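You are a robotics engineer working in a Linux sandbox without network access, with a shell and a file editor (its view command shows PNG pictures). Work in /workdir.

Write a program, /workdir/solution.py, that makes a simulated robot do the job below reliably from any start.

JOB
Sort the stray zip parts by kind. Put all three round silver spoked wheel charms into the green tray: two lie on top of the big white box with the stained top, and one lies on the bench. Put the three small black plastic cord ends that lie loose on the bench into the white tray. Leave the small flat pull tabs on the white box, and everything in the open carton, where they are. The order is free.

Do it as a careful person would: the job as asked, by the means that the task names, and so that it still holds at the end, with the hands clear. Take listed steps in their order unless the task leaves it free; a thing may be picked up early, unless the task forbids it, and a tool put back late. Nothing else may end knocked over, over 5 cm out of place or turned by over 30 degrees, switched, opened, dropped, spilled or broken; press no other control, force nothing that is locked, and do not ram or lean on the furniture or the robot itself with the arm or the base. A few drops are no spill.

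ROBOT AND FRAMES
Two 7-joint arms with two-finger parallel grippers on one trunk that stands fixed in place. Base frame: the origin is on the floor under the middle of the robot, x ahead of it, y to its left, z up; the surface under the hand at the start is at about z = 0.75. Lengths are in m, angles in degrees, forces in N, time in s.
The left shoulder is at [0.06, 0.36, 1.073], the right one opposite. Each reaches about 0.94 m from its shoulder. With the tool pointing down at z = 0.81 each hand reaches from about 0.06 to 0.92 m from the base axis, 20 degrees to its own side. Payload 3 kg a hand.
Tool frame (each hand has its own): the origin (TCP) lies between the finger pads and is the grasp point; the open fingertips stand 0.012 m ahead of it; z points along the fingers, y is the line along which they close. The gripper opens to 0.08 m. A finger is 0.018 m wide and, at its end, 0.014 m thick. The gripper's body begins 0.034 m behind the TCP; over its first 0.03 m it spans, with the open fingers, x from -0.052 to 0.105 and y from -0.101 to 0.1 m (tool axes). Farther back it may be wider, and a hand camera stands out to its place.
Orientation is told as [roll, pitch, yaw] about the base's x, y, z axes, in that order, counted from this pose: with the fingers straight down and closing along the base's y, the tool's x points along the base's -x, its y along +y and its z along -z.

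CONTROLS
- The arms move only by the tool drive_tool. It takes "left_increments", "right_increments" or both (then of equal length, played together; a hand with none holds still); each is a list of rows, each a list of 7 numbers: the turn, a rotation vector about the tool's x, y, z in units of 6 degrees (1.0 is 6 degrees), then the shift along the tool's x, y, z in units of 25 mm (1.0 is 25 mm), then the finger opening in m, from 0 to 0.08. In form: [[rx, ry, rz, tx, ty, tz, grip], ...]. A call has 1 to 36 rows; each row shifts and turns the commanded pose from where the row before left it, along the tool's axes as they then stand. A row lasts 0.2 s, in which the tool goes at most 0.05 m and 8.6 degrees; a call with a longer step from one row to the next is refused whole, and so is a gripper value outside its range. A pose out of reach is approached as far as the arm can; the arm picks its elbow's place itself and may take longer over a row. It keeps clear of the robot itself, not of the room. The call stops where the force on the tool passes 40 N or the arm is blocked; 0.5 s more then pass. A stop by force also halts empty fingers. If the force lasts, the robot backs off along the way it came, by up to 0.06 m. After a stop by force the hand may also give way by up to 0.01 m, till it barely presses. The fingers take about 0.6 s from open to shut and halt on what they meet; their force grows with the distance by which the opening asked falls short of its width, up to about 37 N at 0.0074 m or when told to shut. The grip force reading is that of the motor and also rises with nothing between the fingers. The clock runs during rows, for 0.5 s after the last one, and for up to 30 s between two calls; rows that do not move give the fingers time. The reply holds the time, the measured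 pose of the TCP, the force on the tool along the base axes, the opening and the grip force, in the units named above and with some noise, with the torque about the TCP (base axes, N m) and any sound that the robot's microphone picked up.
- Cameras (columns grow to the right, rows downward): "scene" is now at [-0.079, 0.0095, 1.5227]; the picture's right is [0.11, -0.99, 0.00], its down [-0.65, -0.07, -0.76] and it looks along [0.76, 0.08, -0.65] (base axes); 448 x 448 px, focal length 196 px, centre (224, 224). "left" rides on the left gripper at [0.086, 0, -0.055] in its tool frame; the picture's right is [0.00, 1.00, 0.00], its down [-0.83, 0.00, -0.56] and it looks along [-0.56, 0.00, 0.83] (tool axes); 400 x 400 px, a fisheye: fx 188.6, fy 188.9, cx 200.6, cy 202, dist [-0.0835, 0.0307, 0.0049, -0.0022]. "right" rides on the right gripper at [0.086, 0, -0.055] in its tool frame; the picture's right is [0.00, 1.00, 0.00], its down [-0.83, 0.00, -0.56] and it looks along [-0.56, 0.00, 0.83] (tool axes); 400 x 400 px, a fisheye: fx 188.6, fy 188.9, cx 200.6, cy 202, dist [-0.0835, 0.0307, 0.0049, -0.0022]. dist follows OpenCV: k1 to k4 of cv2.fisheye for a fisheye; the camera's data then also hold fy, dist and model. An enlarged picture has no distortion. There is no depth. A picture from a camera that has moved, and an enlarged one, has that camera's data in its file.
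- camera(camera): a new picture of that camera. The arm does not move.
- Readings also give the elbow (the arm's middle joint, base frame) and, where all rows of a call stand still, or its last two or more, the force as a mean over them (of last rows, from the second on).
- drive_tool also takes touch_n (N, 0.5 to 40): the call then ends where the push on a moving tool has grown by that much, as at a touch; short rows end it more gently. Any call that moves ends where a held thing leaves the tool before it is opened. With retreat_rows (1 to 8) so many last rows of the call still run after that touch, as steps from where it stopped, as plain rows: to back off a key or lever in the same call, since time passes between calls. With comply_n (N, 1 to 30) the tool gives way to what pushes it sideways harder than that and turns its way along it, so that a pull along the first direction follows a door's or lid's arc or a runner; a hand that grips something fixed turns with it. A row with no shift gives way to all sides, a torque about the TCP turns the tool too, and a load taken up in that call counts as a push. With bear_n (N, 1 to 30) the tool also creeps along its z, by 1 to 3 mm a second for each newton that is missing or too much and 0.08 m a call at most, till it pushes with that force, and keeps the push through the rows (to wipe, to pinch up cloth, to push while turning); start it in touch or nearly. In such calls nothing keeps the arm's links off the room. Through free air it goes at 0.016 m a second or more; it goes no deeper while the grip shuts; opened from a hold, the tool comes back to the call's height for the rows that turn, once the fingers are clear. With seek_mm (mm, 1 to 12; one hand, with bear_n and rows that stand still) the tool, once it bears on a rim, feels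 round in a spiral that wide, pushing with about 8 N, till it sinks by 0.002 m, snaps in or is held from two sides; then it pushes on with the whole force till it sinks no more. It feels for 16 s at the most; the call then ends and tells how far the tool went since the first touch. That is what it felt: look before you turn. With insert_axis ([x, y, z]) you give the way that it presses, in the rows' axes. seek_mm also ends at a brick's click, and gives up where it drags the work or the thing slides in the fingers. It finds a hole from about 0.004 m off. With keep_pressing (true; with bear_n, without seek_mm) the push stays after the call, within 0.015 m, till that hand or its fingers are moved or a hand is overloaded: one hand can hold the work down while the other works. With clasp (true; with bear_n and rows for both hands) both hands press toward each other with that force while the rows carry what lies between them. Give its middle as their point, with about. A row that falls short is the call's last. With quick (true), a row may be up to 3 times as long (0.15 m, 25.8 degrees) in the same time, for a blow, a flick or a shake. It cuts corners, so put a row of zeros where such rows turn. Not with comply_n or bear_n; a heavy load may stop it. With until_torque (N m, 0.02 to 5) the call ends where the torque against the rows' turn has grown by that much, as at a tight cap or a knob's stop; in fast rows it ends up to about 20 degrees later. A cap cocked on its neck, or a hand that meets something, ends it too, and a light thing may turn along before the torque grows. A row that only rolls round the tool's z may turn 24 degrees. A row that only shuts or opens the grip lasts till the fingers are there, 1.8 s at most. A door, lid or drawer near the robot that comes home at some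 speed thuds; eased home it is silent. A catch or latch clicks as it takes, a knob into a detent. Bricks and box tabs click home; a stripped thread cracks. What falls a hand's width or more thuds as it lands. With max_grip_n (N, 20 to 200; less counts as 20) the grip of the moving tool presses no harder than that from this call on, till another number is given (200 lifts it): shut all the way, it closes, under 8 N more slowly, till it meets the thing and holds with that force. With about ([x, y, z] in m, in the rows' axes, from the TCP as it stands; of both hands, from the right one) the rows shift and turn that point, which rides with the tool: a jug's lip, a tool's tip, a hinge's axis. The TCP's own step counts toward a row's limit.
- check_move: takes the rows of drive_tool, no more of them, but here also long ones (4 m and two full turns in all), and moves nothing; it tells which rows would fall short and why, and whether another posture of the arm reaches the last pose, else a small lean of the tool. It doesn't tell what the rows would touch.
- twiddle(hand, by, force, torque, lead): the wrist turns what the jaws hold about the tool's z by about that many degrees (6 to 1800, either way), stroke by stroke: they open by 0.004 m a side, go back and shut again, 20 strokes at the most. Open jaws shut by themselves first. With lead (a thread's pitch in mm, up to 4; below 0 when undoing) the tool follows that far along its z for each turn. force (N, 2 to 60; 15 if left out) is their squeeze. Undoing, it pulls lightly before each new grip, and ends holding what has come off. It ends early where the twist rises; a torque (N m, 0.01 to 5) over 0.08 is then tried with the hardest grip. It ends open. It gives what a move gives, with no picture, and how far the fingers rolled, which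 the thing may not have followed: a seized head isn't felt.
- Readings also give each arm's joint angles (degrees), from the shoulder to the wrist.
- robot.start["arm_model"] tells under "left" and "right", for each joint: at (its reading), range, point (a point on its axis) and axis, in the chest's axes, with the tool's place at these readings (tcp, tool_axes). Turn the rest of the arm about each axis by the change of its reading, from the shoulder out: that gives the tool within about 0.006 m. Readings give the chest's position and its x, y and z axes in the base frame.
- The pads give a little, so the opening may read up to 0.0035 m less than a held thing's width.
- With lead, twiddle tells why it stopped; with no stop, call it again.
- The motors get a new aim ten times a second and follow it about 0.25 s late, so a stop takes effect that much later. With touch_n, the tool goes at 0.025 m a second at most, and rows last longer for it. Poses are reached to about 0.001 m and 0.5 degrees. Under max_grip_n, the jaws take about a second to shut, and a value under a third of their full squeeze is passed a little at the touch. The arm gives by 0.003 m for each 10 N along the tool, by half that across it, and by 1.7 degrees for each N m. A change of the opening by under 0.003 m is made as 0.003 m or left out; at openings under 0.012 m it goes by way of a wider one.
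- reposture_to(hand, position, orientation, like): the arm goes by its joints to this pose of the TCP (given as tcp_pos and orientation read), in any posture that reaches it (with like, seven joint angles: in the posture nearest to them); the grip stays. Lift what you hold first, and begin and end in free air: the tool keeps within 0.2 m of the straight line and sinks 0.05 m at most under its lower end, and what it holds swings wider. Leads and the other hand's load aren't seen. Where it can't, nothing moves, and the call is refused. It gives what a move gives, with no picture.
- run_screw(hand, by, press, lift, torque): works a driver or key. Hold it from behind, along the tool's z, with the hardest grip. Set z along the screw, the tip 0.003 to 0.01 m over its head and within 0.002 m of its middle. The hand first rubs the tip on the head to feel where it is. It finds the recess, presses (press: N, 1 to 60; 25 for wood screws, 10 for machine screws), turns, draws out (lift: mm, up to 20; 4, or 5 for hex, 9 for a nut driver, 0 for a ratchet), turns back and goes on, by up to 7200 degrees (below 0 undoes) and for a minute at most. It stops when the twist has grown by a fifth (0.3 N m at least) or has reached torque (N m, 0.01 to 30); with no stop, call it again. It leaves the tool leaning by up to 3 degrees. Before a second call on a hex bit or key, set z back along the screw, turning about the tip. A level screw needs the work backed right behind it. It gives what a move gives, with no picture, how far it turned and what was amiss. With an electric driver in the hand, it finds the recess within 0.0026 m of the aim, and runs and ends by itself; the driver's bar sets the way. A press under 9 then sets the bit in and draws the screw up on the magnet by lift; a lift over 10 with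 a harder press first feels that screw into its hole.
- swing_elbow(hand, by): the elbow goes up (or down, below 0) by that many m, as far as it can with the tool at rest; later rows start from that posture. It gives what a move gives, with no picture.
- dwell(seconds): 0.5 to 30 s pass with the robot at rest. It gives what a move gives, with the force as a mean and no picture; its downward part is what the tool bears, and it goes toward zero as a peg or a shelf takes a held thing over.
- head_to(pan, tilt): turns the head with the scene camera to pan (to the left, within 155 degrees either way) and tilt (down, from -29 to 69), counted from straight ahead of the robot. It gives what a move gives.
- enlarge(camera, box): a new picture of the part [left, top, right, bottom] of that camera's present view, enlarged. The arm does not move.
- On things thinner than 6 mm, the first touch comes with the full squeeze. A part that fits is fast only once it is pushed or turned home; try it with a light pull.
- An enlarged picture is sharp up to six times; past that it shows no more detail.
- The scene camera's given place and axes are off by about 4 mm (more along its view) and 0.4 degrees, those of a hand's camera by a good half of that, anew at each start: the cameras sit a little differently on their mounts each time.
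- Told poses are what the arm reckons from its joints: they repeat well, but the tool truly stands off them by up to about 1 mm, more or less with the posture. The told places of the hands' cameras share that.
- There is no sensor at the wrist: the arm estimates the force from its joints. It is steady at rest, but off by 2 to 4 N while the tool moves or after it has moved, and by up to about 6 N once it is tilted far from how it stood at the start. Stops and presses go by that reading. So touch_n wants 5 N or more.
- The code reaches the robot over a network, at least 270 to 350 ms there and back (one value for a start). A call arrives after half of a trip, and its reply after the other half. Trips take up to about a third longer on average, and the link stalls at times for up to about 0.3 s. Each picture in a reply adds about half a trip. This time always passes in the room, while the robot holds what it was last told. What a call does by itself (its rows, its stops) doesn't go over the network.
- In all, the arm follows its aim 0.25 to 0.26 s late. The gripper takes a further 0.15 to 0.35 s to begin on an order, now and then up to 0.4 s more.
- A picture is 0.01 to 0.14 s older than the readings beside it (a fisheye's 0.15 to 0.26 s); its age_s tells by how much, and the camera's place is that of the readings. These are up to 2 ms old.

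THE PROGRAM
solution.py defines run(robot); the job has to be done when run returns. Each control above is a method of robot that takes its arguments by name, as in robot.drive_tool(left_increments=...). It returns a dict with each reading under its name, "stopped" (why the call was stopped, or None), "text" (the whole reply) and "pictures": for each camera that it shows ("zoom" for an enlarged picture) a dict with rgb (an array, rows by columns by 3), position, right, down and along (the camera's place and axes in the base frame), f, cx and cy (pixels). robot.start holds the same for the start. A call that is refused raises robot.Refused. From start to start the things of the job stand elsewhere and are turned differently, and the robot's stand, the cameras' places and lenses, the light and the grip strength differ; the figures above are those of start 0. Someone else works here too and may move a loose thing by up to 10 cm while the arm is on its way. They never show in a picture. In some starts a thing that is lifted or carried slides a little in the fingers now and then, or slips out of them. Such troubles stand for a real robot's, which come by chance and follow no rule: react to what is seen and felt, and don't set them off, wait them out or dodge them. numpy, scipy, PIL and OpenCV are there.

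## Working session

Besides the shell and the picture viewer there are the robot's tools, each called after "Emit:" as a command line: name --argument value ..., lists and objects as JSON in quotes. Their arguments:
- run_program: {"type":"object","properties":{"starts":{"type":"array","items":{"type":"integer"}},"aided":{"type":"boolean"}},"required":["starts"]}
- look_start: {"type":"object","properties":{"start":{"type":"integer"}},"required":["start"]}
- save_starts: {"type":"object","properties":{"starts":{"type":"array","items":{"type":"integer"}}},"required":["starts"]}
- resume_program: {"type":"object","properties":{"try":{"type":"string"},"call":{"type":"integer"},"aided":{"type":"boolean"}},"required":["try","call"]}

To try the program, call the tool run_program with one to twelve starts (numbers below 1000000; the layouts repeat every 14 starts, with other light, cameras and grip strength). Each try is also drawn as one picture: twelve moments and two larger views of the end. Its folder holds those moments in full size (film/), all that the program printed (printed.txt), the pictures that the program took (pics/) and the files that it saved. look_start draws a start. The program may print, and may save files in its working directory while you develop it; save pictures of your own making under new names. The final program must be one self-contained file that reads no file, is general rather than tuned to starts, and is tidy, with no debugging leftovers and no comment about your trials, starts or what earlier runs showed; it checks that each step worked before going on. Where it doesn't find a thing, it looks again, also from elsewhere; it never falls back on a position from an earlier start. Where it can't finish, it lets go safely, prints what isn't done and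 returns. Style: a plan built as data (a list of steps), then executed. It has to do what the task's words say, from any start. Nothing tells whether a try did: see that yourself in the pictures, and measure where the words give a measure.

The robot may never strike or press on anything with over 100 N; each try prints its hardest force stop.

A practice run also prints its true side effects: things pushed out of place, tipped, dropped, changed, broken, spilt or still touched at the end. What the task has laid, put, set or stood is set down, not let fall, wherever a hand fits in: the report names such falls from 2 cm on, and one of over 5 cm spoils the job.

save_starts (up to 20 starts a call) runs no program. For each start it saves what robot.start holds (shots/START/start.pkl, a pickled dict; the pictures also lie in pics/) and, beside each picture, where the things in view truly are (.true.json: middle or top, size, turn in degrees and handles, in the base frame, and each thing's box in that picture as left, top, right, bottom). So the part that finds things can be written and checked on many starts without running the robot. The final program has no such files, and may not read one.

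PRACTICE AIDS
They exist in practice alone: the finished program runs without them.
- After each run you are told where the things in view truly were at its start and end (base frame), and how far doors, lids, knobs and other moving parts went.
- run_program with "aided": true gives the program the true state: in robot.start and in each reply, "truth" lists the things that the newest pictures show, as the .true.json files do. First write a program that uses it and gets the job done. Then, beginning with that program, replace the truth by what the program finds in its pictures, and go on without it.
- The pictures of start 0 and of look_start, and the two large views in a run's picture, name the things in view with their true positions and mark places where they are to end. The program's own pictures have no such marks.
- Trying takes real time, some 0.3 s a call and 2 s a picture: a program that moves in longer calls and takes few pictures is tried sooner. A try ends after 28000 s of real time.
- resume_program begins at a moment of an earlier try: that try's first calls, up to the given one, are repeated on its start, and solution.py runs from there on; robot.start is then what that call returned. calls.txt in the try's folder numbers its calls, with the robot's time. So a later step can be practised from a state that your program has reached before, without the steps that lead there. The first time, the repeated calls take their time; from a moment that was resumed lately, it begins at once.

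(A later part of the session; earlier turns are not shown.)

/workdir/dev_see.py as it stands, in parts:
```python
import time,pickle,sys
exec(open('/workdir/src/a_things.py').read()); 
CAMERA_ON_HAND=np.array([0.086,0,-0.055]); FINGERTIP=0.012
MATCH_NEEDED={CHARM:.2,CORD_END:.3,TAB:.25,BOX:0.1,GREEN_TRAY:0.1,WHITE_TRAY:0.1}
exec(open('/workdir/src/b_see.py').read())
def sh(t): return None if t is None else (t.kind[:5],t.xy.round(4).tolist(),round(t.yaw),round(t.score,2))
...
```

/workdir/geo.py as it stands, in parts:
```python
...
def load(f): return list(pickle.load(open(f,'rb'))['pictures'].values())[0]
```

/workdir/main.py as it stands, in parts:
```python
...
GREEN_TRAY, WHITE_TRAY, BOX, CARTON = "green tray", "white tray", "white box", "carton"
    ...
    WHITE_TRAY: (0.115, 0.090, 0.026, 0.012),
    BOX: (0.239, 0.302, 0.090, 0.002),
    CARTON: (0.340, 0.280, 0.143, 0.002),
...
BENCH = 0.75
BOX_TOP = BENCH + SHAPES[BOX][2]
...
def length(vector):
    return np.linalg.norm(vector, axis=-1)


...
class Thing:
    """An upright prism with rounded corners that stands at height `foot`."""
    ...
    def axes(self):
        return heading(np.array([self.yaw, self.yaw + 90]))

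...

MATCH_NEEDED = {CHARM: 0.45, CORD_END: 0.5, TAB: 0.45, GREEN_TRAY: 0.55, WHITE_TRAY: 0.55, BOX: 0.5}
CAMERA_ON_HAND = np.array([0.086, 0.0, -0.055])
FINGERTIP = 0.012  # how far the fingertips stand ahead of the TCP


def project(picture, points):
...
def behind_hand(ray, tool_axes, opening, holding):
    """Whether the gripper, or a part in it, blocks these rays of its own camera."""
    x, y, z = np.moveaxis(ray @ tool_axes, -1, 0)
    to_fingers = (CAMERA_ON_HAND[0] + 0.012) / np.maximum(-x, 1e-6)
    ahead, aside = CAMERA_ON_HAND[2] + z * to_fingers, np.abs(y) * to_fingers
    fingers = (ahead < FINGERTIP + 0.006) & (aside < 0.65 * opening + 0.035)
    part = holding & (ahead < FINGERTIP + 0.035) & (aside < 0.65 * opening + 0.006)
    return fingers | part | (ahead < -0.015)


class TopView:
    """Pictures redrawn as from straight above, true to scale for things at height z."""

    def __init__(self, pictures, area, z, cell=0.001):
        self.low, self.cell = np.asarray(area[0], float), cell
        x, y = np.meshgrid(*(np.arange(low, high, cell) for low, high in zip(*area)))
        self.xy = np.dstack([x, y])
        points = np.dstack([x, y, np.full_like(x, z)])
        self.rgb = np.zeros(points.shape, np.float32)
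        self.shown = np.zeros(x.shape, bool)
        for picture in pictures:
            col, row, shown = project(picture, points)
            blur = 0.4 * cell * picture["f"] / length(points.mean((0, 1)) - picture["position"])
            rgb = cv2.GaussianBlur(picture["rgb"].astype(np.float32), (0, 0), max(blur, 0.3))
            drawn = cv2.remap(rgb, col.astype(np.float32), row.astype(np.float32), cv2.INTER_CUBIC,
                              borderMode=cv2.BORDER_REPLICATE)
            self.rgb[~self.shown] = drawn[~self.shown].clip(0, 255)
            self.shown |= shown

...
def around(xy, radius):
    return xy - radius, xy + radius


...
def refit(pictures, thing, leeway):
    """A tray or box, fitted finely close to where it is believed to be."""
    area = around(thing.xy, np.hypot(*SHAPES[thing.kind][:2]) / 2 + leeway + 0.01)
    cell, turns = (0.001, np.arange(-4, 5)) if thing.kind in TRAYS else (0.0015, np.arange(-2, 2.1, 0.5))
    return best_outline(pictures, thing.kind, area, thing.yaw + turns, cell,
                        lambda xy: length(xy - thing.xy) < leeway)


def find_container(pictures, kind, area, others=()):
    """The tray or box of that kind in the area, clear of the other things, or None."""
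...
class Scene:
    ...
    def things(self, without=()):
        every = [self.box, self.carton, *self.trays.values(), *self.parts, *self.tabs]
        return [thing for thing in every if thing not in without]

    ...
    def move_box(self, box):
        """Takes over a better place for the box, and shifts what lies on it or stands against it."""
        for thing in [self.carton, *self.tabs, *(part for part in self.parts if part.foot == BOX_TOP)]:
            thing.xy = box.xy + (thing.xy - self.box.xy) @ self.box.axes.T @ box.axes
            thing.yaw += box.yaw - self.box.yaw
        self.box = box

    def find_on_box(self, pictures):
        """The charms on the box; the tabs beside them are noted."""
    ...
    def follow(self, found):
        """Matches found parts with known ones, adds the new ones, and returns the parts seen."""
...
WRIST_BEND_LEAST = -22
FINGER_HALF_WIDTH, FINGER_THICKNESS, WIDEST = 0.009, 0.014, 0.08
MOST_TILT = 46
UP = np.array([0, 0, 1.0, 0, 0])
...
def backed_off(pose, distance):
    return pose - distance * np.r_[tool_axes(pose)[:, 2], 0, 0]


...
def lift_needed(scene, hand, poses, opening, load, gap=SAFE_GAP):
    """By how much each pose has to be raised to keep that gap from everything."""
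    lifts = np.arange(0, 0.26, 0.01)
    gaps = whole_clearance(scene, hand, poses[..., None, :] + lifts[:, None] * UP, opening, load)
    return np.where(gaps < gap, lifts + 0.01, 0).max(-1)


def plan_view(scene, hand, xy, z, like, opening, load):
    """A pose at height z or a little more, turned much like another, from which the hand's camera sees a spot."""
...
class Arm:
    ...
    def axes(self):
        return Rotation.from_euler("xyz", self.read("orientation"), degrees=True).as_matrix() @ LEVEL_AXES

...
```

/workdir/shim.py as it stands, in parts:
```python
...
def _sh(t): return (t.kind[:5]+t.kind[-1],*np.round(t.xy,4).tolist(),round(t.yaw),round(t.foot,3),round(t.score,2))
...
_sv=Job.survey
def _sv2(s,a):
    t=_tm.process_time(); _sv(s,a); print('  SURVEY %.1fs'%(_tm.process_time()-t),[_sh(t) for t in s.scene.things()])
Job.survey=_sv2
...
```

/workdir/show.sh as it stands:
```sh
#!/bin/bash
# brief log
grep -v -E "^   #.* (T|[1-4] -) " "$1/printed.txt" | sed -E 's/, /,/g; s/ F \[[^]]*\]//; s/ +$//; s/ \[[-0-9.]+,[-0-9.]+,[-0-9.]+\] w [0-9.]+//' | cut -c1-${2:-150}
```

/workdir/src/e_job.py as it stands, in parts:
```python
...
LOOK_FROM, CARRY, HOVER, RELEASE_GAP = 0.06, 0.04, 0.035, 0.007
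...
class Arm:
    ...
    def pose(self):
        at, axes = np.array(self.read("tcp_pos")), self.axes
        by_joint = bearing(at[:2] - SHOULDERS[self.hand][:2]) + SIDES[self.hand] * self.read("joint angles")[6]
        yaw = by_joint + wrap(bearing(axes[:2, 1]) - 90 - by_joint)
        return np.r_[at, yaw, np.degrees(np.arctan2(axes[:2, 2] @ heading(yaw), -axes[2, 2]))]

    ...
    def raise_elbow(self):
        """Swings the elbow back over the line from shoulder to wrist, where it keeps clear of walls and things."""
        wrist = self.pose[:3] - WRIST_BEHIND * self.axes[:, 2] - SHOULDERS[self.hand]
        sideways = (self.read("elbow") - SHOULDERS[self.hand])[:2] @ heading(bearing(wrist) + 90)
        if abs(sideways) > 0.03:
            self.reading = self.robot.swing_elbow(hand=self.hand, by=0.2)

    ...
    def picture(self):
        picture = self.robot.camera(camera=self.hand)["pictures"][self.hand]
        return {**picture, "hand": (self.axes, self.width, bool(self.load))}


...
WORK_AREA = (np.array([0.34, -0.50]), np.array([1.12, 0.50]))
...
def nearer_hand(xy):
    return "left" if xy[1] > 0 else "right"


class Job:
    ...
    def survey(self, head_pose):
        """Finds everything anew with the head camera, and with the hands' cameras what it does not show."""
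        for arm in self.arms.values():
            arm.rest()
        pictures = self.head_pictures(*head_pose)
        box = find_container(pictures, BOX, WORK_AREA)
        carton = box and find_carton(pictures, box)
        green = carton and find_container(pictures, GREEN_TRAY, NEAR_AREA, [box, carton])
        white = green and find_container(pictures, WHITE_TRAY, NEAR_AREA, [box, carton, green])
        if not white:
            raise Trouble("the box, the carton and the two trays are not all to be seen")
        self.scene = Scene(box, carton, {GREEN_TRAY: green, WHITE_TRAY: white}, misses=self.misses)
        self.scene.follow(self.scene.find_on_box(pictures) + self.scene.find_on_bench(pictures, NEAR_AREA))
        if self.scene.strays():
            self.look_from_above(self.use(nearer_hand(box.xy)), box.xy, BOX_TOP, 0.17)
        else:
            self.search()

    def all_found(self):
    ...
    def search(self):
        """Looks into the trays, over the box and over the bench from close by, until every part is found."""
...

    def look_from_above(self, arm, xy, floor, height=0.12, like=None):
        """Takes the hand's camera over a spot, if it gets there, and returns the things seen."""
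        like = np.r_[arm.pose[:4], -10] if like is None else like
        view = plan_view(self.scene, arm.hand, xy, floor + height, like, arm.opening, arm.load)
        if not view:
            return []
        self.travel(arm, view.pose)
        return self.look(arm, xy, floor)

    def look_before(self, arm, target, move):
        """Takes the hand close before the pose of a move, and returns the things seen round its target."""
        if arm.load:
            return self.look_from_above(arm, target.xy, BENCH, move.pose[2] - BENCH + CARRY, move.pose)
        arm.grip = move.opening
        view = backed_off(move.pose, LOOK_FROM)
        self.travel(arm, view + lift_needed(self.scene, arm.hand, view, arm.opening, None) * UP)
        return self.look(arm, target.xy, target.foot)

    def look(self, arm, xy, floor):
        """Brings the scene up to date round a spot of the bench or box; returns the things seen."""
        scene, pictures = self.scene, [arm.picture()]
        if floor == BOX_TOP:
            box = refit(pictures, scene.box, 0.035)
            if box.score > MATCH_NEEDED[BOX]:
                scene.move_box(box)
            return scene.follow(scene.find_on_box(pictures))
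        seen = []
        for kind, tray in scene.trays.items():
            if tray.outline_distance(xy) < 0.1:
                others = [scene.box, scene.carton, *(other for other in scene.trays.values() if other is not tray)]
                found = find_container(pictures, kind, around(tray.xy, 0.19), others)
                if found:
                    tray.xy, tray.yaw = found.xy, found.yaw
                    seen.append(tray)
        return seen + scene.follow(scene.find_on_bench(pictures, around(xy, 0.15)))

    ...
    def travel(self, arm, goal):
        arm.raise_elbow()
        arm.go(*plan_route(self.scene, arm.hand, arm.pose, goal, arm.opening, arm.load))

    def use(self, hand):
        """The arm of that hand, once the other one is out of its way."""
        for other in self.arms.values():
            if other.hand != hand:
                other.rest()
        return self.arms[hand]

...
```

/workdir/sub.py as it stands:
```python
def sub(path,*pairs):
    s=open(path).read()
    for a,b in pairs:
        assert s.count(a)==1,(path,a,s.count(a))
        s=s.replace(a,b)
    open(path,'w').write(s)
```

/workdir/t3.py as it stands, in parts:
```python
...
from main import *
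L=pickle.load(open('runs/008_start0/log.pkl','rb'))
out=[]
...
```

View /workdir/pics/t4.png

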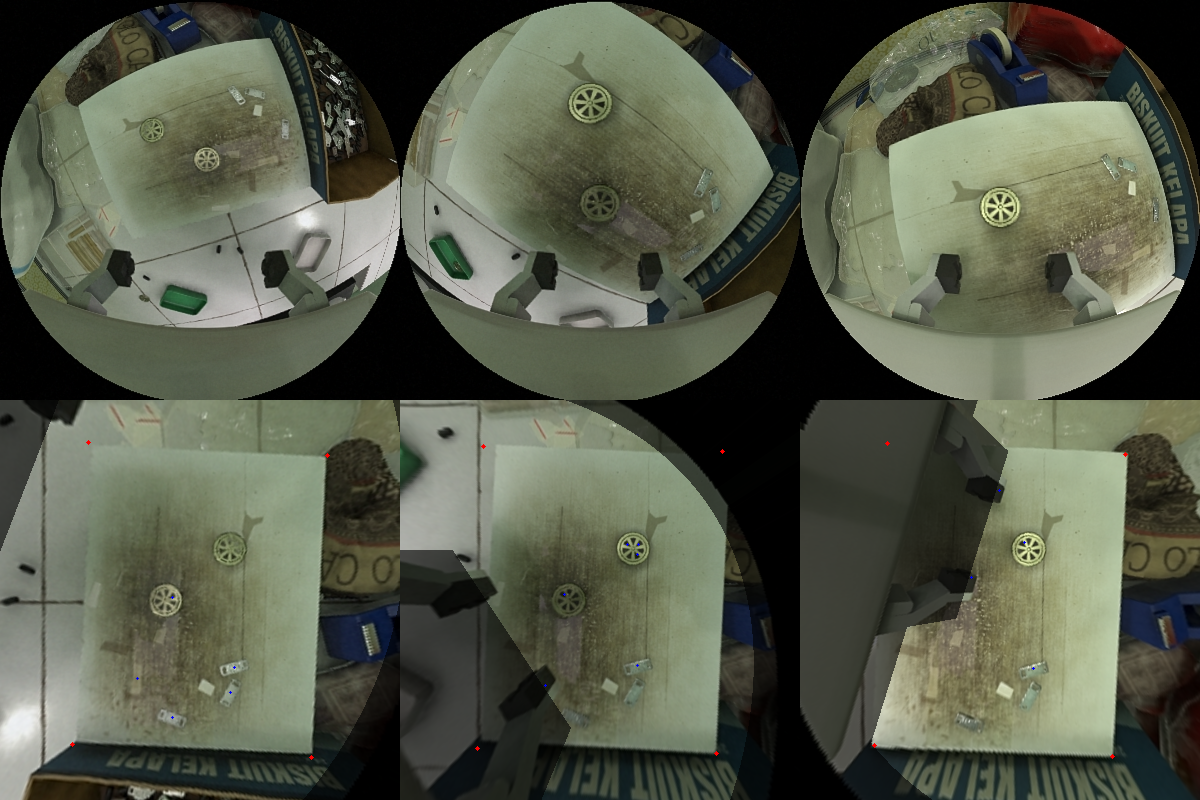

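```bash
cd /workdir && cat > t5.py <<'E'
import pickle,numpy as np,main
from main import *
def edges(pics,xy,yaw,z=BOX_TOP):
    T=Thing(BOX,np.array(xy),yaw); out=[]
    v=TopView(pics,around(T.xy,.2),z,.0005); g=np.log(v.rgb+20)
    for ax,half,oth in((0,.1195,.151),(1,.151,.1195)):
        for sg in(-1,1):
            res=[]
            for seg in(-1,1):
                d=np.arange(-.012,.012,.0005); t=seg*np.linspace(.02,oth-.02,40)
                P=T.xy+(sg*(half+d))[:,None,None]*T.axes[ax]+t[None,:,None]*T.axes[1-ax]
                c=((P-v.low)/.0005).astype(np.float32); pr=cv2.remap(g,c[...,0],c[...,1],cv2.INTER_LINEAR).mean(1)
                s=length(np.gradient(pr,axis=0)); res.append(sg*(half+d[s.argmax()]))
            out.append(np.round(res,4))
    print(out,'size',round(np.mean(out[1])-np.mean(out[0]),4),round(np.mean(out[3])-np.mean(out[2]),4))
L=pickle.load(open('runs/009_start0/log.pkl','rb'))
for e in L:
    if e['kind']=='survey': edges(e['pictures'],(.8635,-.051),-2.5)
    elif e.get('floor')==BOX_TOP: edges(e['pictures'],(.871,-.049),-3)
L=pickle.load(open('runs/008_start0/log.pkl','rb'))
for e in L:
    if e.get('floor')==BOX_TOP and e['n']>100: edges(e['pictures'],(.871,-.049),-3)
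E
python3 t5.py | sed 's/array//g; s/  */ /g'
```

```text
[([-0.1205, -0.1195]), ([0.117, 0.117]), ([-0.149, -0.15 ]), ([0.15 , 0.1495])] size 0.237 0.2992
[([-0.1075, -0.117 ]), ([0.1175, 0.117 ]), ([-0.1485, -0.1485]), ([0.1495, 0.15 ])] size 0.2295 0.2982
[([-0.1215, -0.13 ]), ([0.1165, 0.116 ]), ([-0.1495, -0.15 ]), ([0.148 , 0.1485])] size 0.242 0.298
[([-0.131, -0.11 ]), ([0.1195, 0.119 ]), ([-0.156 , -0.1545]), ([0.151 , 0.1515])] size 0.2398 0.3065
[([-0.1185, -0.118 ]), ([0.119, 0.119]), ([-0.1495, -0.1505]), ([0.15 , 0.1495])] size 0.2372 0.2997
[([-0.1295, -0.1195]), ([0.1215, 0.1205]), ([-0.154 , -0.1535]), ([0.151 , 0.1515])] size 0.2455 0.305
[([-0.1205, -0.119 ]), ([0.12 , 0.1195]), ([-0.1545, -0.154 ]), ([0.1515, 0.1515])] size 0.2395 0.3057
[([-0.1265, -0.1305]), ([0.1175, 0.1175]), ([-0.149, -0.149]), ([0.148 , 0.1485])] size 0.246 0.2972
[([-0.109, -0.12 ]), ([0.116 , 0.1155]), ([-0.149, -0.149]), ([0.148, 0.149])] size 0.2302 0.2975
```

```bash
cd /workdir && python3 - <<'E'
from sub import sub
sub('src/a_things.py',('BOX: (0.239, 0.302, 0.090, 0.002)','BOX: (0.237, 0.300, 0.090, 0.002)'))
sub('src/b_see.py',
 ('TAB: 0.45, GREEN_TRAY: 0.55, WHITE_TRAY: 0.55, BOX: 0.5}','TAB: 0.55, GREEN_TRAY: 0.55, WHITE_TRAY: 0.55, BOX: 0.45}'),
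 ('else (0.0015, np.arange(-2, 2.1, 0.5))','else (0.002, np.arange(-2, 2.1, 0.5))'),
 ('''    to_fingers = (CAMERA_ON_HAND[0] + 0.012) / np.maximum(-x, 1e-6)
    ahead, aside = CAMERA_ON_HAND[2] + z * to_fingers, np.abs(y) * to_fingers
    fingers = (ahead < FINGERTIP + 0.006) & (aside < 0.65 * opening + 0.035)
    part = holding & (ahead < FINGERTIP + 0.035) & (aside < 0.65 * opening + 0.006)
    return fingers | part | (ahead < -0.015)''','''    to_fingers = (CAMERA_ON_HAND[0] - FINGER_HALF_WIDTH) / np.maximum(-x, 1e-6)
    ahead, aside = CAMERA_ON_HAND[2] + z * to_fingers, np.abs(y) * to_fingers
    fingers = (ahead < FINGERTIP + 0.004) & (aside < opening / 2 + 0.03)
    part = holding & (ahead < FINGERTIP + 0.025) & (aside < opening / 2 + 0.005)
    return fingers | part | (ahead < -0.02)'''),
 ("FINGERTIP = 0.012  # how far the fingertips stand ahead of the TCP\n","FINGERTIP = 0.012  # how far the fingertips stand ahead of the TCP\nFINGER_HALF_WIDTH, FINGER_THICKNESS, WIDEST = 0.009, 0.014, 0.08\n"))
sub('src/d_plan.py',("FINGER_HALF_WIDTH, FINGER_THICKNESS, WIDEST = 0.009, 0.014, 0.08\n",""))
sub('src/e_job.py',
 ('''            self.look_from_above(self.use(nearer_hand(box.xy)), box.xy, BOX_TOP, 0.17)
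        else:
            self.search()
''','''            self.inspect_box()
        else:
            self.search()

    def inspect_box(self):
        """Places the box, and with it the carton, more exactly than the distant head camera can."""
        scene, arm = self.scene, self.use(nearer_hand(self.scene.box.xy))
        if self.go_above(arm, scene.box.xy, BOX_TOP + 0.17):
            pictures = [arm.picture()]
            box = refit(pictures, scene.box, 0.035)
            if box.score > MATCH_NEEDED[BOX]:
                scene.move_box(box)
            scene.follow(scene.find_on_box(pictures))
'''),
 ('''    def look_from_above(self, arm, xy, floor, height=0.12, like=None):
        """Takes the hand's camera over a spot, if it gets there, and returns the things seen."""
        like = np.r_[arm.pose[:4], -10] if like is None else like
        view = plan_view(self.scene, arm.hand, xy, floor + height, like, arm.opening, arm.load)
        if not view:
            return []
        self.travel(arm, view.pose)
        return self.look(arm, xy, floor)
''','''    def look_from_above(self, arm, xy, floor):
        """Looks down on a spot, if the hand gets there, and returns the things seen."""
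        return self.look(arm, xy, floor) if self.go_above(arm, xy, floor + 0.12) else []
'''),
 ('''            return self.look_from_above(arm, target.xy, BENCH, move.pose[2] - BENCH + CARRY, move.pose)
        arm.grip = move.opening
        view = backed_off(move.pose, LOOK_FROM)
        self.travel(arm, view + lift_needed(self.scene, arm.hand, view, arm.opening, None) * UP)
''','''            if not self.go_above(arm, target.xy, move.pose[2] + CARRY, move.pose):
                return []
        else:
            arm.grip = move.opening
            view = backed_off(move.pose, LOOK_FROM)
            self.travel(arm, view + lift_needed(self.scene, arm.hand, view, arm.opening, None) * UP)
'''),
 ('''            box = refit(pictures, scene.box, 0.025 if 0 else 0.035)
''' if 0 else '''            box = refit(pictures, scene.box, 0.035)
            if box.score > MATCH_NEEDED[BOX]:
                scene.move_box(box)
            return scene''','''            return scene'''),
 ('''    def use(self, hand):''','''    def go_above(self, arm, xy, z, like=None):
        """Takes the hand's camera over a spot, with the hand turned much like a given pose; tells if it could."""
        like = np.r_[arm.pose[:4], -10] if like is None else like
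        view = plan_view(self.scene, arm.hand, xy, z, like, arm.opening, arm.load)
        if view:
            self.travel(arm, view.pose)
        return bool(view)

    def use(self, hand):'''),
 ('if abs(sideways) > 0.03:','if abs(sideways) > 0.045:'))
sub('shim.py',("t=_tm.process_time(); _sv(s,a); print('  SURVEY %.1fs'%(_tm.process_time()-t),[_sh(t) for t in s.scene.things()])",
 "t=_tm.process_time(); _sv(s,a); print('  SURVEY %.1fs'%(_tm.process_time()-t),[_sh(t) for t in s.scene.things()[:4]]); print('   parts',[_sh(t) for t in s.scene.parts]); print('   tabs',[_sh(t)[1:] for t in s.scene.tabs])"))
E
./build.sh; cat > t6.py <<'E'
import pickle
from main import *
L=pickle.load(open('runs/009_start0/log.pkl','rb'))
for e in L:
    if e['kind']=='survey': b=find_container(e['pictures'],BOX,WORK_AREA); print('head',b.xy,b.yaw,b.score)
    elif e['n']==11: b=refit(e['pictures'],b,.035); print(b.xy,b.yaw,b.score)
    elif e['floor']==BENCH: 
        k=pickle.loads(e['scene']); 
        for t in k[2:4]:
            if length(t[1]-e['xy'])<.01: f=find_container(e['pictures'],t[0],around(t[1],.19)); print(e['n'],f.kind,f.xy,f.yaw,round(f.score,2))
E
python3 t6.py
```

```text
head [ 0.86283973 -0.05116027] -2.5 0.8633857369422913
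[ 0.87067945 -0.04932055] -2.5 0.5446493029594421
21 green tray [0.49295377 0.14295377] 45.0 0.9
36 green tray [0.49293836 0.14043836] 46.0 0.71
53 green tray [0.49542295 0.14242295] 46.0 0.89
69 white tray [ 0.51496918 -0.22503082] -29.0 0.77
85 white tray [ 0.51895377 -0.22904623] -28.0 0.61
102 white tray [ 0.51493836 -0.22256164] -29.0 0.66
head [ 0.86383973 -0.05116027] -2.5 0.8783684372901917
```

Emit:
run_program --starts '[6,12]' --aided true

```text
start 6: the program ran to its end; ended at 444 s after 158 calls; force stops 0; side effects: none; picture: runs/010_start6/film.png
truly, at the start (base frame, m): wheel charm middle [0.946, -0.148, 0.842], turned -29.0 degrees; green sorting tray middle [0.508, 0.201, 0.763], turned 161.0 degrees; wheel charm middle [0.779, -0.104, 0.842], turned 85.0 degrees; wheel charm middle [0.632, 0.088, 0.752], turned 139.0 degrees; cord end middle [0.533, 0.103, 0.755], turned -104.0 degrees; white sorting tray middle [0.578, -0.23, 0.763], turned 42.0 degrees; cord end middle [0.559, 0.068, 0.755], turned -107.0 degrees; cord end middle [0.52, -0.013, 0.755], turned -123.0 degrees; zip pull tab middle [0.841, -0.168, 0.841], turned -20.0 degrees; zip pull tab middle [0.82, -0.252, 0.766], turned 130.0 degrees; roll of small bags middle [0.723, 0.297, 0.773], turned 4.0 degrees; roll of small bags middle [0.725, 0.263, 0.773], turned 4.0 degrees; long zip puller middle [0.76, -0.359, 0.767], turned 2.0 degrees; zip pull tab middle [0.813, -0.273, 0.763], turned -141.0 degrees; roll of small bags middle [0.726, 0.246, 0.773], turned 4.0 degrees; roll of small bags middle [0.72, 0.332, 0.773], turned 4.0 degrees
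truly, at the end (base frame, m): wheel charm middle [0.513, 0.201, 0.759], turned -47.0 degrees; green sorting tray middle [0.508, 0.2, 0.763], turned 161.0 degrees; wheel charm middle [0.484, 0.215, 0.756], turned 126.0 degrees; wheel charm middle [0.538, 0.189, 0.756], turned 119.0 degrees; cord end middle [0.602, -0.207, 0.759], turned -123.0 degrees; white sorting tray middle [0.58, -0.229, 0.763], turned 42.0 degrees; cord end middle [0.567, -0.215, 0.759], turned -64.0 degrees; cord end middle [0.557, -0.247, 0.759], turned 57.0 degrees
truly, parts that move: tape reel turns from 0 (shut) to 360 (open) degrees: -0 at the start, -0 to -0 on the way, -0 at the end

start 12: the program ran to its end; ended at 268 s after 109 calls; force stops 0; side effects: none; picture: runs/010_start12/film.png
truly, at the start (base frame, m): wheel charm middle [0.865, 0.029, 0.842], turned 60.0 degrees; green sorting tray middle [0.598, 0.164, 0.763], turned -169.0 degrees; wheel charm middle [0.902, -0.163, 0.842], turned 170.0 degrees; wheel charm middle [0.596, -0.076, 0.752], turned 15.0 degrees; white sorting tray middle [0.559, -0.299, 0.763], turned 11.0 degrees; cord end middle [0.57, 0.077, 0.755], turned -110.0 degrees; roll of small bags middle [0.776, 0.196, 0.773], turned 4.0 degrees; roll of small bags middle [0.775, 0.213, 0.773], turned 4.0 degrees; roll of small bags middle [0.772, 0.187, 0.761], turned 4.0 degrees; roll of small bags middle [0.77, 0.204, 0.761], turned 4.0 degrees; roll of small bags middle [0.773, 0.247, 0.773], turned 4.0 degrees; roll of small bags middle [0.772, 0.222, 0.761], turned 4.0 degrees; roll of small bags middle [0.773, 0.239, 0.761], turned 4.0 degrees; roll of small bags middle [0.77, 0.256, 0.761], turned 4.0 degrees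; roll of small bags middle [0.77, 0.282, 0.773], turned 4.0 degrees; roll of small bags middle [0.766, 0.273, 0.761], turned 4.0 degrees
truly, at the end (base frame, m): wheel charm middle [0.573, 0.159, 0.756], turned 82.0 degrees; green sorting tray middle [0.598, 0.164, 0.763], turned -169.0 degrees; wheel charm middle [0.604, 0.147, 0.756], turned 135.0 degrees; wheel charm middle [0.629, 0.171, 0.756], turned 23.0 degrees; white sorting tray middle [0.557, -0.299, 0.763], turned 10.0 degrees; cord end middle [0.533, -0.303, 0.759], turned -155.0 degrees
truly, parts that move: tape reel turns from 0 (shut) to 360 (open) degrees: -0 at the start, -0 to -0 on the way, -0 at the end
```

```bash
cd /workdir; ./show.sh $(ls -d runs/*_start6 | tail -1) 170 | grep -v -E "repos|swing"
```

```text
   SLOW drive_tool 9
   #10 t29.5 r 25 - [0.8172,-0.036,1.0123] e -0.246 q [17,57,18,43,-22,72,-140]
  SURVEY 17.7s [('whitex',0.8697,-0.0523,-2,0.75,0.55),('carton',0.9262,-0.3451,-2,0.75,1.0),('greeny',0.5085,0.2045,-19,0.75,0.84),('whitey',0.5795,-0.2275,43,0.75,0.81)
   parts [('cord d',0.5211,-0.0101,49,0.75,0.76),('cord d',0.5598,0.0715,63,0.75,0.74),('cord d',0.5337,0.1064,69,0.75,0.72),('wheelm',0.7787,-0.1059,0,0.84,0.67),('wheel
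   tabs [(0.9027,-0.1193,10,0.84,0.69),(0.8997,-0.1443,60,0.84,0.62),(0.8407,-0.1693,160,0.84,0.58)]
pick_up: wheel charm,left hand
   #13 t62.1 l 20 - [0.631,0.091,0.8222] e 0.273 q [18,35,7,108,-7,37,28]
  LOOK #14 0.5s [0.6315 0.0919] [('cord d',0.5305,0.102,76,0.75,0.72),('wheelm',0.6297,0.0865,0,0.75,0.63),('cord d',0.5564,0.0667,73,0.75,0.74)]
  MOVE [0.6297,0.0865,0.762,-1.64,0.0] 0.049 0.0 None
put_in_tray: wheel charm,left hand
   #20 t77.0 l 7 - [0.5653,0.1842,0.8169] e 0.316 q [9,24,10,130,-10,27,7] stopped in row 7 (left hand): the held thing left the tool
the wheel charm slipped out of the left hand
   #21 t79.3 l 7 - [0.5461,0.1907,0.9996] e 0.333 q [6,-1,14,131,0,50,0]
   SLOW drive_tool 8
   #30 t104.6 r 25 - [0.8157,-0.0346,1.0088] e -0.246 q [17,57,17,44,-22,72,-140]
  SURVEY 17.0s [('whitex',0.8697,-0.0523,-2,0.75,0.55),('carton',0.9272,-0.3451,-2,0.75,1.0),('greeny',0.5085,0.205,-19,0.75,0.83),('whitey',0.5795,-0.2265,43,0.75,0.82)]
   parts [('cord d',0.5213,-0.0098,52,0.75,0.76),('cord d',0.5601,0.0716,66,0.75,0.74),('cord d',0.5341,0.1067,74,0.75,0.72),('wheelm',0.7785,-0.1064,0,0.84,0.61),('wheel
   tabs [(0.9027,-0.1193,10,0.84,0.65),(0.8407,-0.1693,160,0.84,0.56),(0.8995,-0.1461,60,0.84,0.77)]
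pick_up: wheel charm,left hand
   #33 t136.4 l 20 - [0.5874,0.1514,0.8218] e 0.296 q [15,27,7,123,-6,31,22]
  LOOK #34 2.3s [0.5869 0.152 ] [('greeny',0.5055,0.2015,-19,0.75,0.83),('wheelm',0.5851,0.1474,0,0.75,0.59),('cord d',0.5307,0.1017,78,0.75,0.72),('cord d',0.5568,0.0661
  MOVE [0.5851,0.1474,0.762,-4.0439,0.0] 0.049 0.15 None
put_in_tray: wheel charm,left hand
   #40 t152.3 l 5 - [0.5605,0.1817,0.8071] e 0.313 q [10,25,9,130,-9,25,6]
  LOOK #41 2.2s [0.5055 0.2015] [('greeny',0.5065,0.2005,-19,0.75,0.83),('cord d',0.5311,0.1021,84,0.75,0.72),('cord d',0.5575,0.067,91,0.75,0.74)]
  MOVE [0.5356,0.19,0.7668,-19.0,0.0] 0.0316 -2.22 None
pick_up: wheel charm,right hand
   #47 t167.3 l 7 - [0.5162,0.1974,0.9987] e 0.336 q [7,-6,13,136,2,49,-1]
   #49 t174.6 r 19 - [0.779,-0.1069,0.9117] e -0.269 q [17,50,4,67,-3,64,61]
  LOOK #50 2.3s [ 0.7785 -0.1064] [('wheelm',0.7797,-0.1032,0,0.84,0.61)]
  MOVE [0.7797,-0.1032,0.852,-40.3636,0.0] 0.049 0.0 None
put_in_tray: wheel charm,right hand
   #56 t193.1 r 16 - [0.5617,0.182,0.8061] e -0.152 q [41,54,8,76,-9,50,72]
  LOOK #57 2.1s [0.5065 0.2005] [('greeny',0.5109,0.2004,-19,0.75,0.83),('wheelm',0.5382,0.1909,0,0.754,0.59),('cord d',0.5344,0.1058,84,0.75,0.72),('cord d',0.5603,0.071
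  MOVE [0.4814,0.2099,0.7662,-19.0,0.0] 0.0328 -1.62 None
slide_closer: wheel charm,right hand
   #63 t217.6 r 31 - [0.8908,-0.1029,0.9104] e -0.315 q [3,60,19,66,-58,18,-132]
  LOOK #64 3.1s [ 0.9457 -0.1485] [('wheelm',0.9461,-0.1497,0,0.84,0.53)]
  MOVE [0.9354,-0.0978,0.8586,181.3531,-50.0] 0.08 11.52 [-0.0068404   0.01879385]
   #68 t232.8 r 6 - [0.9291,-0.0789,0.8577] e -0.268 q [13,83,13,32,-55,23,-129]
   #70 t237.6 r 7 - [0.8806,-0.1333,0.9599] e -0.294 q [4,66,31,39,-35,64,-157]
  LOOK #71 2.5s [ 0.9393 -0.1309] [('wheelm',0.9418,-0.1388,0,0.84,0.53)]
   #72 t243.1 r 7 - [0.8805,-0.1079,0.9057] e -0.355 q [-8,63,34,70,-46,18,-167]
  LOOK #73 2.6s [ 0.9418 -0.1388] [('wheelm',0.9427,-0.1391,0,0.84,0.53)]
  MOVE [0.9157,-0.0916,0.859,206.0502,-40.0] 0.08 10.14 [-0.01041889  0.05908847]
   #77 t257.1 r 16 - [0.9051,-0.0337,0.8581] e -0.27 q [8,82,34,36,-41,28,-174]
  LOOK #80 2.5s [ 0.9323 -0.08  ] [('wheelm',0.9339,-0.0841,0,0.84,0.53)]
  MOVE [0.9029,-0.0432,0.859,209.5209,-36.0] 0.08 4.51 [-0.06893654  0.01215537]
   #85 t275.8 r 19 - [0.8339,-0.0307,0.8583] e -0.318 q [0,63,30,72,-47,18,-162]
   #88 t281.2 r 5 - [0.8511,-0.0811,0.9119] e -0.269 q [16,58,6,58,0,47,-194]
  LOOK #89 2.6s [ 0.8649 -0.072 ] [('wheelm',0.8678,-0.071,0,0.84,0.53)]
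pick_up: wheel charm,right hand
  LOOK #91 3.3s [ 0.8678 -0.071 ] [('wheelm',0.8666,-0.0721,0,0.84,0.53)]
  MOVE [0.8684,-0.071,0.8542,211.6423,-18.0] 0.049 2.25 None
put_in_tray: wheel charm,right hand
   #97 t305.9 r 21 - [0.4606,0.1753,0.8093] e -0.12 q [71,40,-18,114,-8,7,-140]
  LOOK #98 2.1s [0.5109 0.2004] [('wheelm',0.4814,0.2095,0,0.754,0.61),('wheelm',0.5382,0.1882,0,0.754,0.59),('cord d',0.5332,0.1026,80,0.75,0.72),('cord d',0.5591,0.0675
   #99 t310.6 r 5 - [0.4589,0.1735,0.87] e -0.161 q [61,31,-8,110,-3,28,-149]
  LOOK #100 2.4s [0.5109 0.2004] [('greeny',0.5104,0.1989,-19,0.75,0.83),('cord d',0.5596,0.067,76,0.75,0.74),('cord d',0.5335,0.1016,77,0.75,0.72),('wheelm',0.4812,0.208
  MOVE [0.5109,0.1992,0.7706,206.0,-24.0] 0.032 3.55 None
pick_up: cord end,right hand
   #106 t327.2 r 9 - [0.5216,-0.0092,0.8209] e -0.238 q [31,28,6,120,-5,32,-189]
  LOOK #107 0.5s [ 0.5213 -0.0098] [('cord d',0.5599,0.0662,71,0.75,0.74),('cord d',0.5346,0.1002,79,0.75,0.72),('cord d',0.5216,-0.0141,56,0.75,0.76)]
  MOVE [0.5216,-0.0141,0.762,228.8469,0.0] 0.027 0.56 None
put_in_tray: cord end,right hand
   #113 t346.1 r 25 - [0.6122,-0.1776,0.8084] e -0.209 q [48,34,-29,118,28,34,-57]
  LOOK #114 2.5s [ 0.5795 -0.2265] [('whitey',0.578,-0.2265,43,0.75,0.82)]
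  MOVE [0.5555,-0.2477,0.7667,58.0,0.0] 0.008 -2.99 None
pick_up: cord end,right hand
   #121 t366.3 r 14 - [0.5347,0.0989,0.8226] e -0.158 q [54,39,-11,101,11,41,-43]
  LOOK #122 2.4s [0.5346 0.1002] [('cord d',0.5574,0.0701,71,0.75,0.74),('cord d',0.5317,0.1044,77,0.75,0.72)]
  MOVE [0.5317,0.1044,0.762,80.5517,0.0] 0.027 0.15 None
put_in_tray: cord end,right hand
   #128 t385.2 r 13 - [0.6104,-0.178,0.8075] e -0.245 q [35,31,-16,120,16,31,-49]
  LOOK #129 3.0s [ 0.578  -0.2265] [('whitey',0.579,-0.2265,42,0.75,0.82),('cord d',0.5558,-0.2448,56,0.754,0.76)]
  MOVE [0.6021,-0.2059,0.7667,57.0,0.0] 0.008 -2.96 None
pick_up: cord end,right hand
   #136 t402.8 r 12 - [0.5565,0.0701,0.8224] e -0.168 q [51,39,-11,102,11,40,-37]
  LOOK #137 2.0s [0.5574 0.0701] [('cord d',0.5577,0.0695,73,0.75,0.74)]
  MOVE [0.5577,0.0695,0.762,70.7942,0.0] 0.027 0.05 None
put_in_tray: cord end,right hand
   #143 t420.2 r 11 - [0.5531,-0.1751,0.8075] e -0.278 q [26,24,-4,131,5,25,-99]
  LOOK #144 2.2s [ 0.579  -0.2265] [('whitey',0.5774,-0.2281,42,0.75,0.82),('cord d',0.5994,-0.2076,58,0.754,0.72),('cord d',0.5544,-0.2471,54,0.754,0.76)]
  MOVE [0.5649,-0.2142,0.7666,117.0,0.0] 0.008 1.13 None
   #150 t435.7 r 7 - [0.5458,-0.2203,1.0002] e -0.341 q [21,-2,-5,132,-1,50,-100]
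  SURVEY 12.7s [('whitex',0.8738,-0.0442,-2,0.75,0.86),('carton',0.9276,-0.3368,-2,0.75,1.0),('greeny',0.507,0.2035,-19,0.75,0.83),('whitey',0.582,-0.2265,42,0.75,0.81)]
   parts [('cord d',0.5692,-0.213,124,0.754,0.72),('cord d',0.604,-0.2047,47,0.754,0.68),('cord d',0.5589,-0.2447,58,0.754,0.68),('wheelm',0.483,0.2183,0,0.754,0.65),('wh
   tabs [(0.9068,-0.1132,20,0.84,0.64)]
done: the charms are in the green tray and the cord ends in the white tray
CPU 160 WALL 463
```

```bash
cd /workdir && ./show.sh $(ls -d runs/*_start12 | tail -1) 260 | grep -v -E "repos|swing|^   #"
```

```text
   SLOW drive_tool 9
  SURVEY 17.9s [('whitex',0.9197,-0.0993,-3,0.75,0.55),('carton',0.9741,-0.3926,-3,0.75,1.0),('greeny',0.601,0.1675,11,0.75,0.92),('whitey',0.558,-0.2985,11,0.75,0.83)]
   parts [('cord d',0.6939,-0.1332,-167,0.75,0.73),('cord d',0.5716,0.0791,63,0.75,0.73),('cord d',0.6859,-0.2016,174,0.75,0.72),('wheelm',0.865,0.0271,0,0.84,0.66),('wheelm',0.5978,-0.0757,0,0.75,0.61),('wheelm',0.9017,-0.1622,0,0.84,0.6)]
   tabs [(0.9517,-0.1673,10,0.84,0.67),(0.8897,-0.2163,160,0.84,0.59),(0.9487,-0.1913,60,0.84,0.57)]
pick_up: wheel charm,left hand
  LOOK #14 0.5s [ 0.5978 -0.0757] [('wheelm',0.5949,-0.075,0,0.75,0.61)]
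  MOVE [0.5949,-0.075,0.762,2.8833,0.0] 0.049 0.0 None
put_in_tray: wheel charm,left hand
  LOOK #21 2.6s [0.601  0.1675] [('greeny',0.5975,0.165,11,0.75,0.92)]
  MOVE [0.6278,0.1709,0.7662,11.0,0.0] 0.0325 -2.2 None
pick_up: wheel charm,left hand
  LOOK #28 2.9s [0.865  0.0271] [('wheelm',0.8644,0.0299,0,0.84,0.66)]
  MOVE [0.8661,0.0292,0.8545,-22.3107,22.0] 0.049 2.75 None
put_in_tray: wheel charm,left hand
  LOOK #35 2.4s [0.5975 0.165 ] [('greeny',0.5995,0.1675,11,0.75,0.92),('wheelm',0.6261,0.1713,0,0.754,0.61)]
  MOVE [0.5714,0.1621,0.7698,11.0,18.0] 0.0314 -2.11 None
pick_up: wheel charm,right hand
  LOOK #44 3.0s [ 0.9017 -0.1622] [('wheelm',0.9018,-0.164,0,0.84,0.6)]
  MOVE [0.9,-0.1625,0.8548,139.1055,-46.0] 0.049 6.92 None
put_in_tray: wheel charm,right hand
  LOOK #51 2.2s [0.5995 0.1675] [('greeny',0.5994,0.1654,11,0.75,0.92),('cord d',0.5697,0.0797,69,0.75,0.73),('wheelm',0.6284,0.1729,0,0.754,0.61),('wheelm',0.573,0.1617,0,0.754,0.66)]
  MOVE [0.604,0.1446,0.7753,101.0,-24.0] 0.0317 3.36 None
pick_up: cord end,right hand
  LOOK #59 2.3s [0.5697 0.0797] [('cord d',0.57,0.0764,70,0.75,0.73)]
  MOVE [0.57,0.0764,0.762,70.553,0.0] 0.027 0.01 None
put_in_tray: cord end,right hand
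  LOOK #67 2.8s [ 0.558  -0.2985] [('whitey',0.5635,-0.2975,10,0.75,0.83)]
  MOVE [0.5335,-0.3029,0.767,25.0,0.0] 0.0082 -2.99 None
pick_up: cord end,right hand
  LOOK #74 2.2s [ 0.6859 -0.2016] [('whitey',0.56,-0.294,9,0.75,0.83),('cord d',0.6843,-0.2016,177,0.75,0.72),('cord d',0.6923,-0.1351,-156,0.75,0.73)]
  MOVE [0.6843,-0.2016,0.762,-3.7674,0.0] 0.027 0.02 None
put_in_tray: cord end,right hand
  LOOK #81 2.4s [ 0.56  -0.294] [('whitey',0.5639,-0.2961,11,0.75,0.83),('cord d',0.5356,-0.3021,-155,0.754,0.73)]
  MOVE [0.5943,-0.2898,0.7666,-4.0,0.0] 0.0082 -2.98 None
pick_up: cord end,right hand
  LOOK #88 0.4s [ 0.6923 -0.1351] [('cord d',0.692,-0.1334,-159,0.75,0.73)]
  MOVE [0.692,-0.1334,0.762,19.7242,0.0] 0.027 0.04 None
put_in_tray: cord end,right hand
  LOOK #95 2.2s [ 0.5639 -0.2961] [('whitey',0.5594,-0.2976,10,0.75,0.83),('cord d',0.5935,-0.2903,176,0.754,0.72),('cord d',0.534,-0.302,-158,0.754,0.73)]
  MOVE [0.5566,-0.2799,0.7671,85.0,0.0] 0.0082 1.87 None
  SURVEY 11.1s [('whitex',0.9258,-0.1012,-4,0.75,0.82),('carton',0.978,-0.3949,-4,0.75,1.0),('greeny',0.601,0.166,11,0.75,0.89),('whitey',0.556,-0.3,10,0.75,0.82)]
   parts [('cord d',0.5309,-0.3047,-168,0.754,0.72),('wheelm',0.6327,0.1718,0,0.754,0.71),('wheelm',0.6074,0.1481,0,0.754,0.69),('cord d',0.5553,-0.2817,90,0.754,0.69),('wheelm',0.5757,0.1608,0,0.754,0.67),('cord d',0.5929,-0.2924,172,0.754,0.65)]
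   tabs [(0.9548,-0.1962,60,0.84,0.71),(0.9578,-0.1722,10,0.84,0.64)]
done: the charms are in the green tray and the cord ends in the white tray
CPU 84 WALL 267
```

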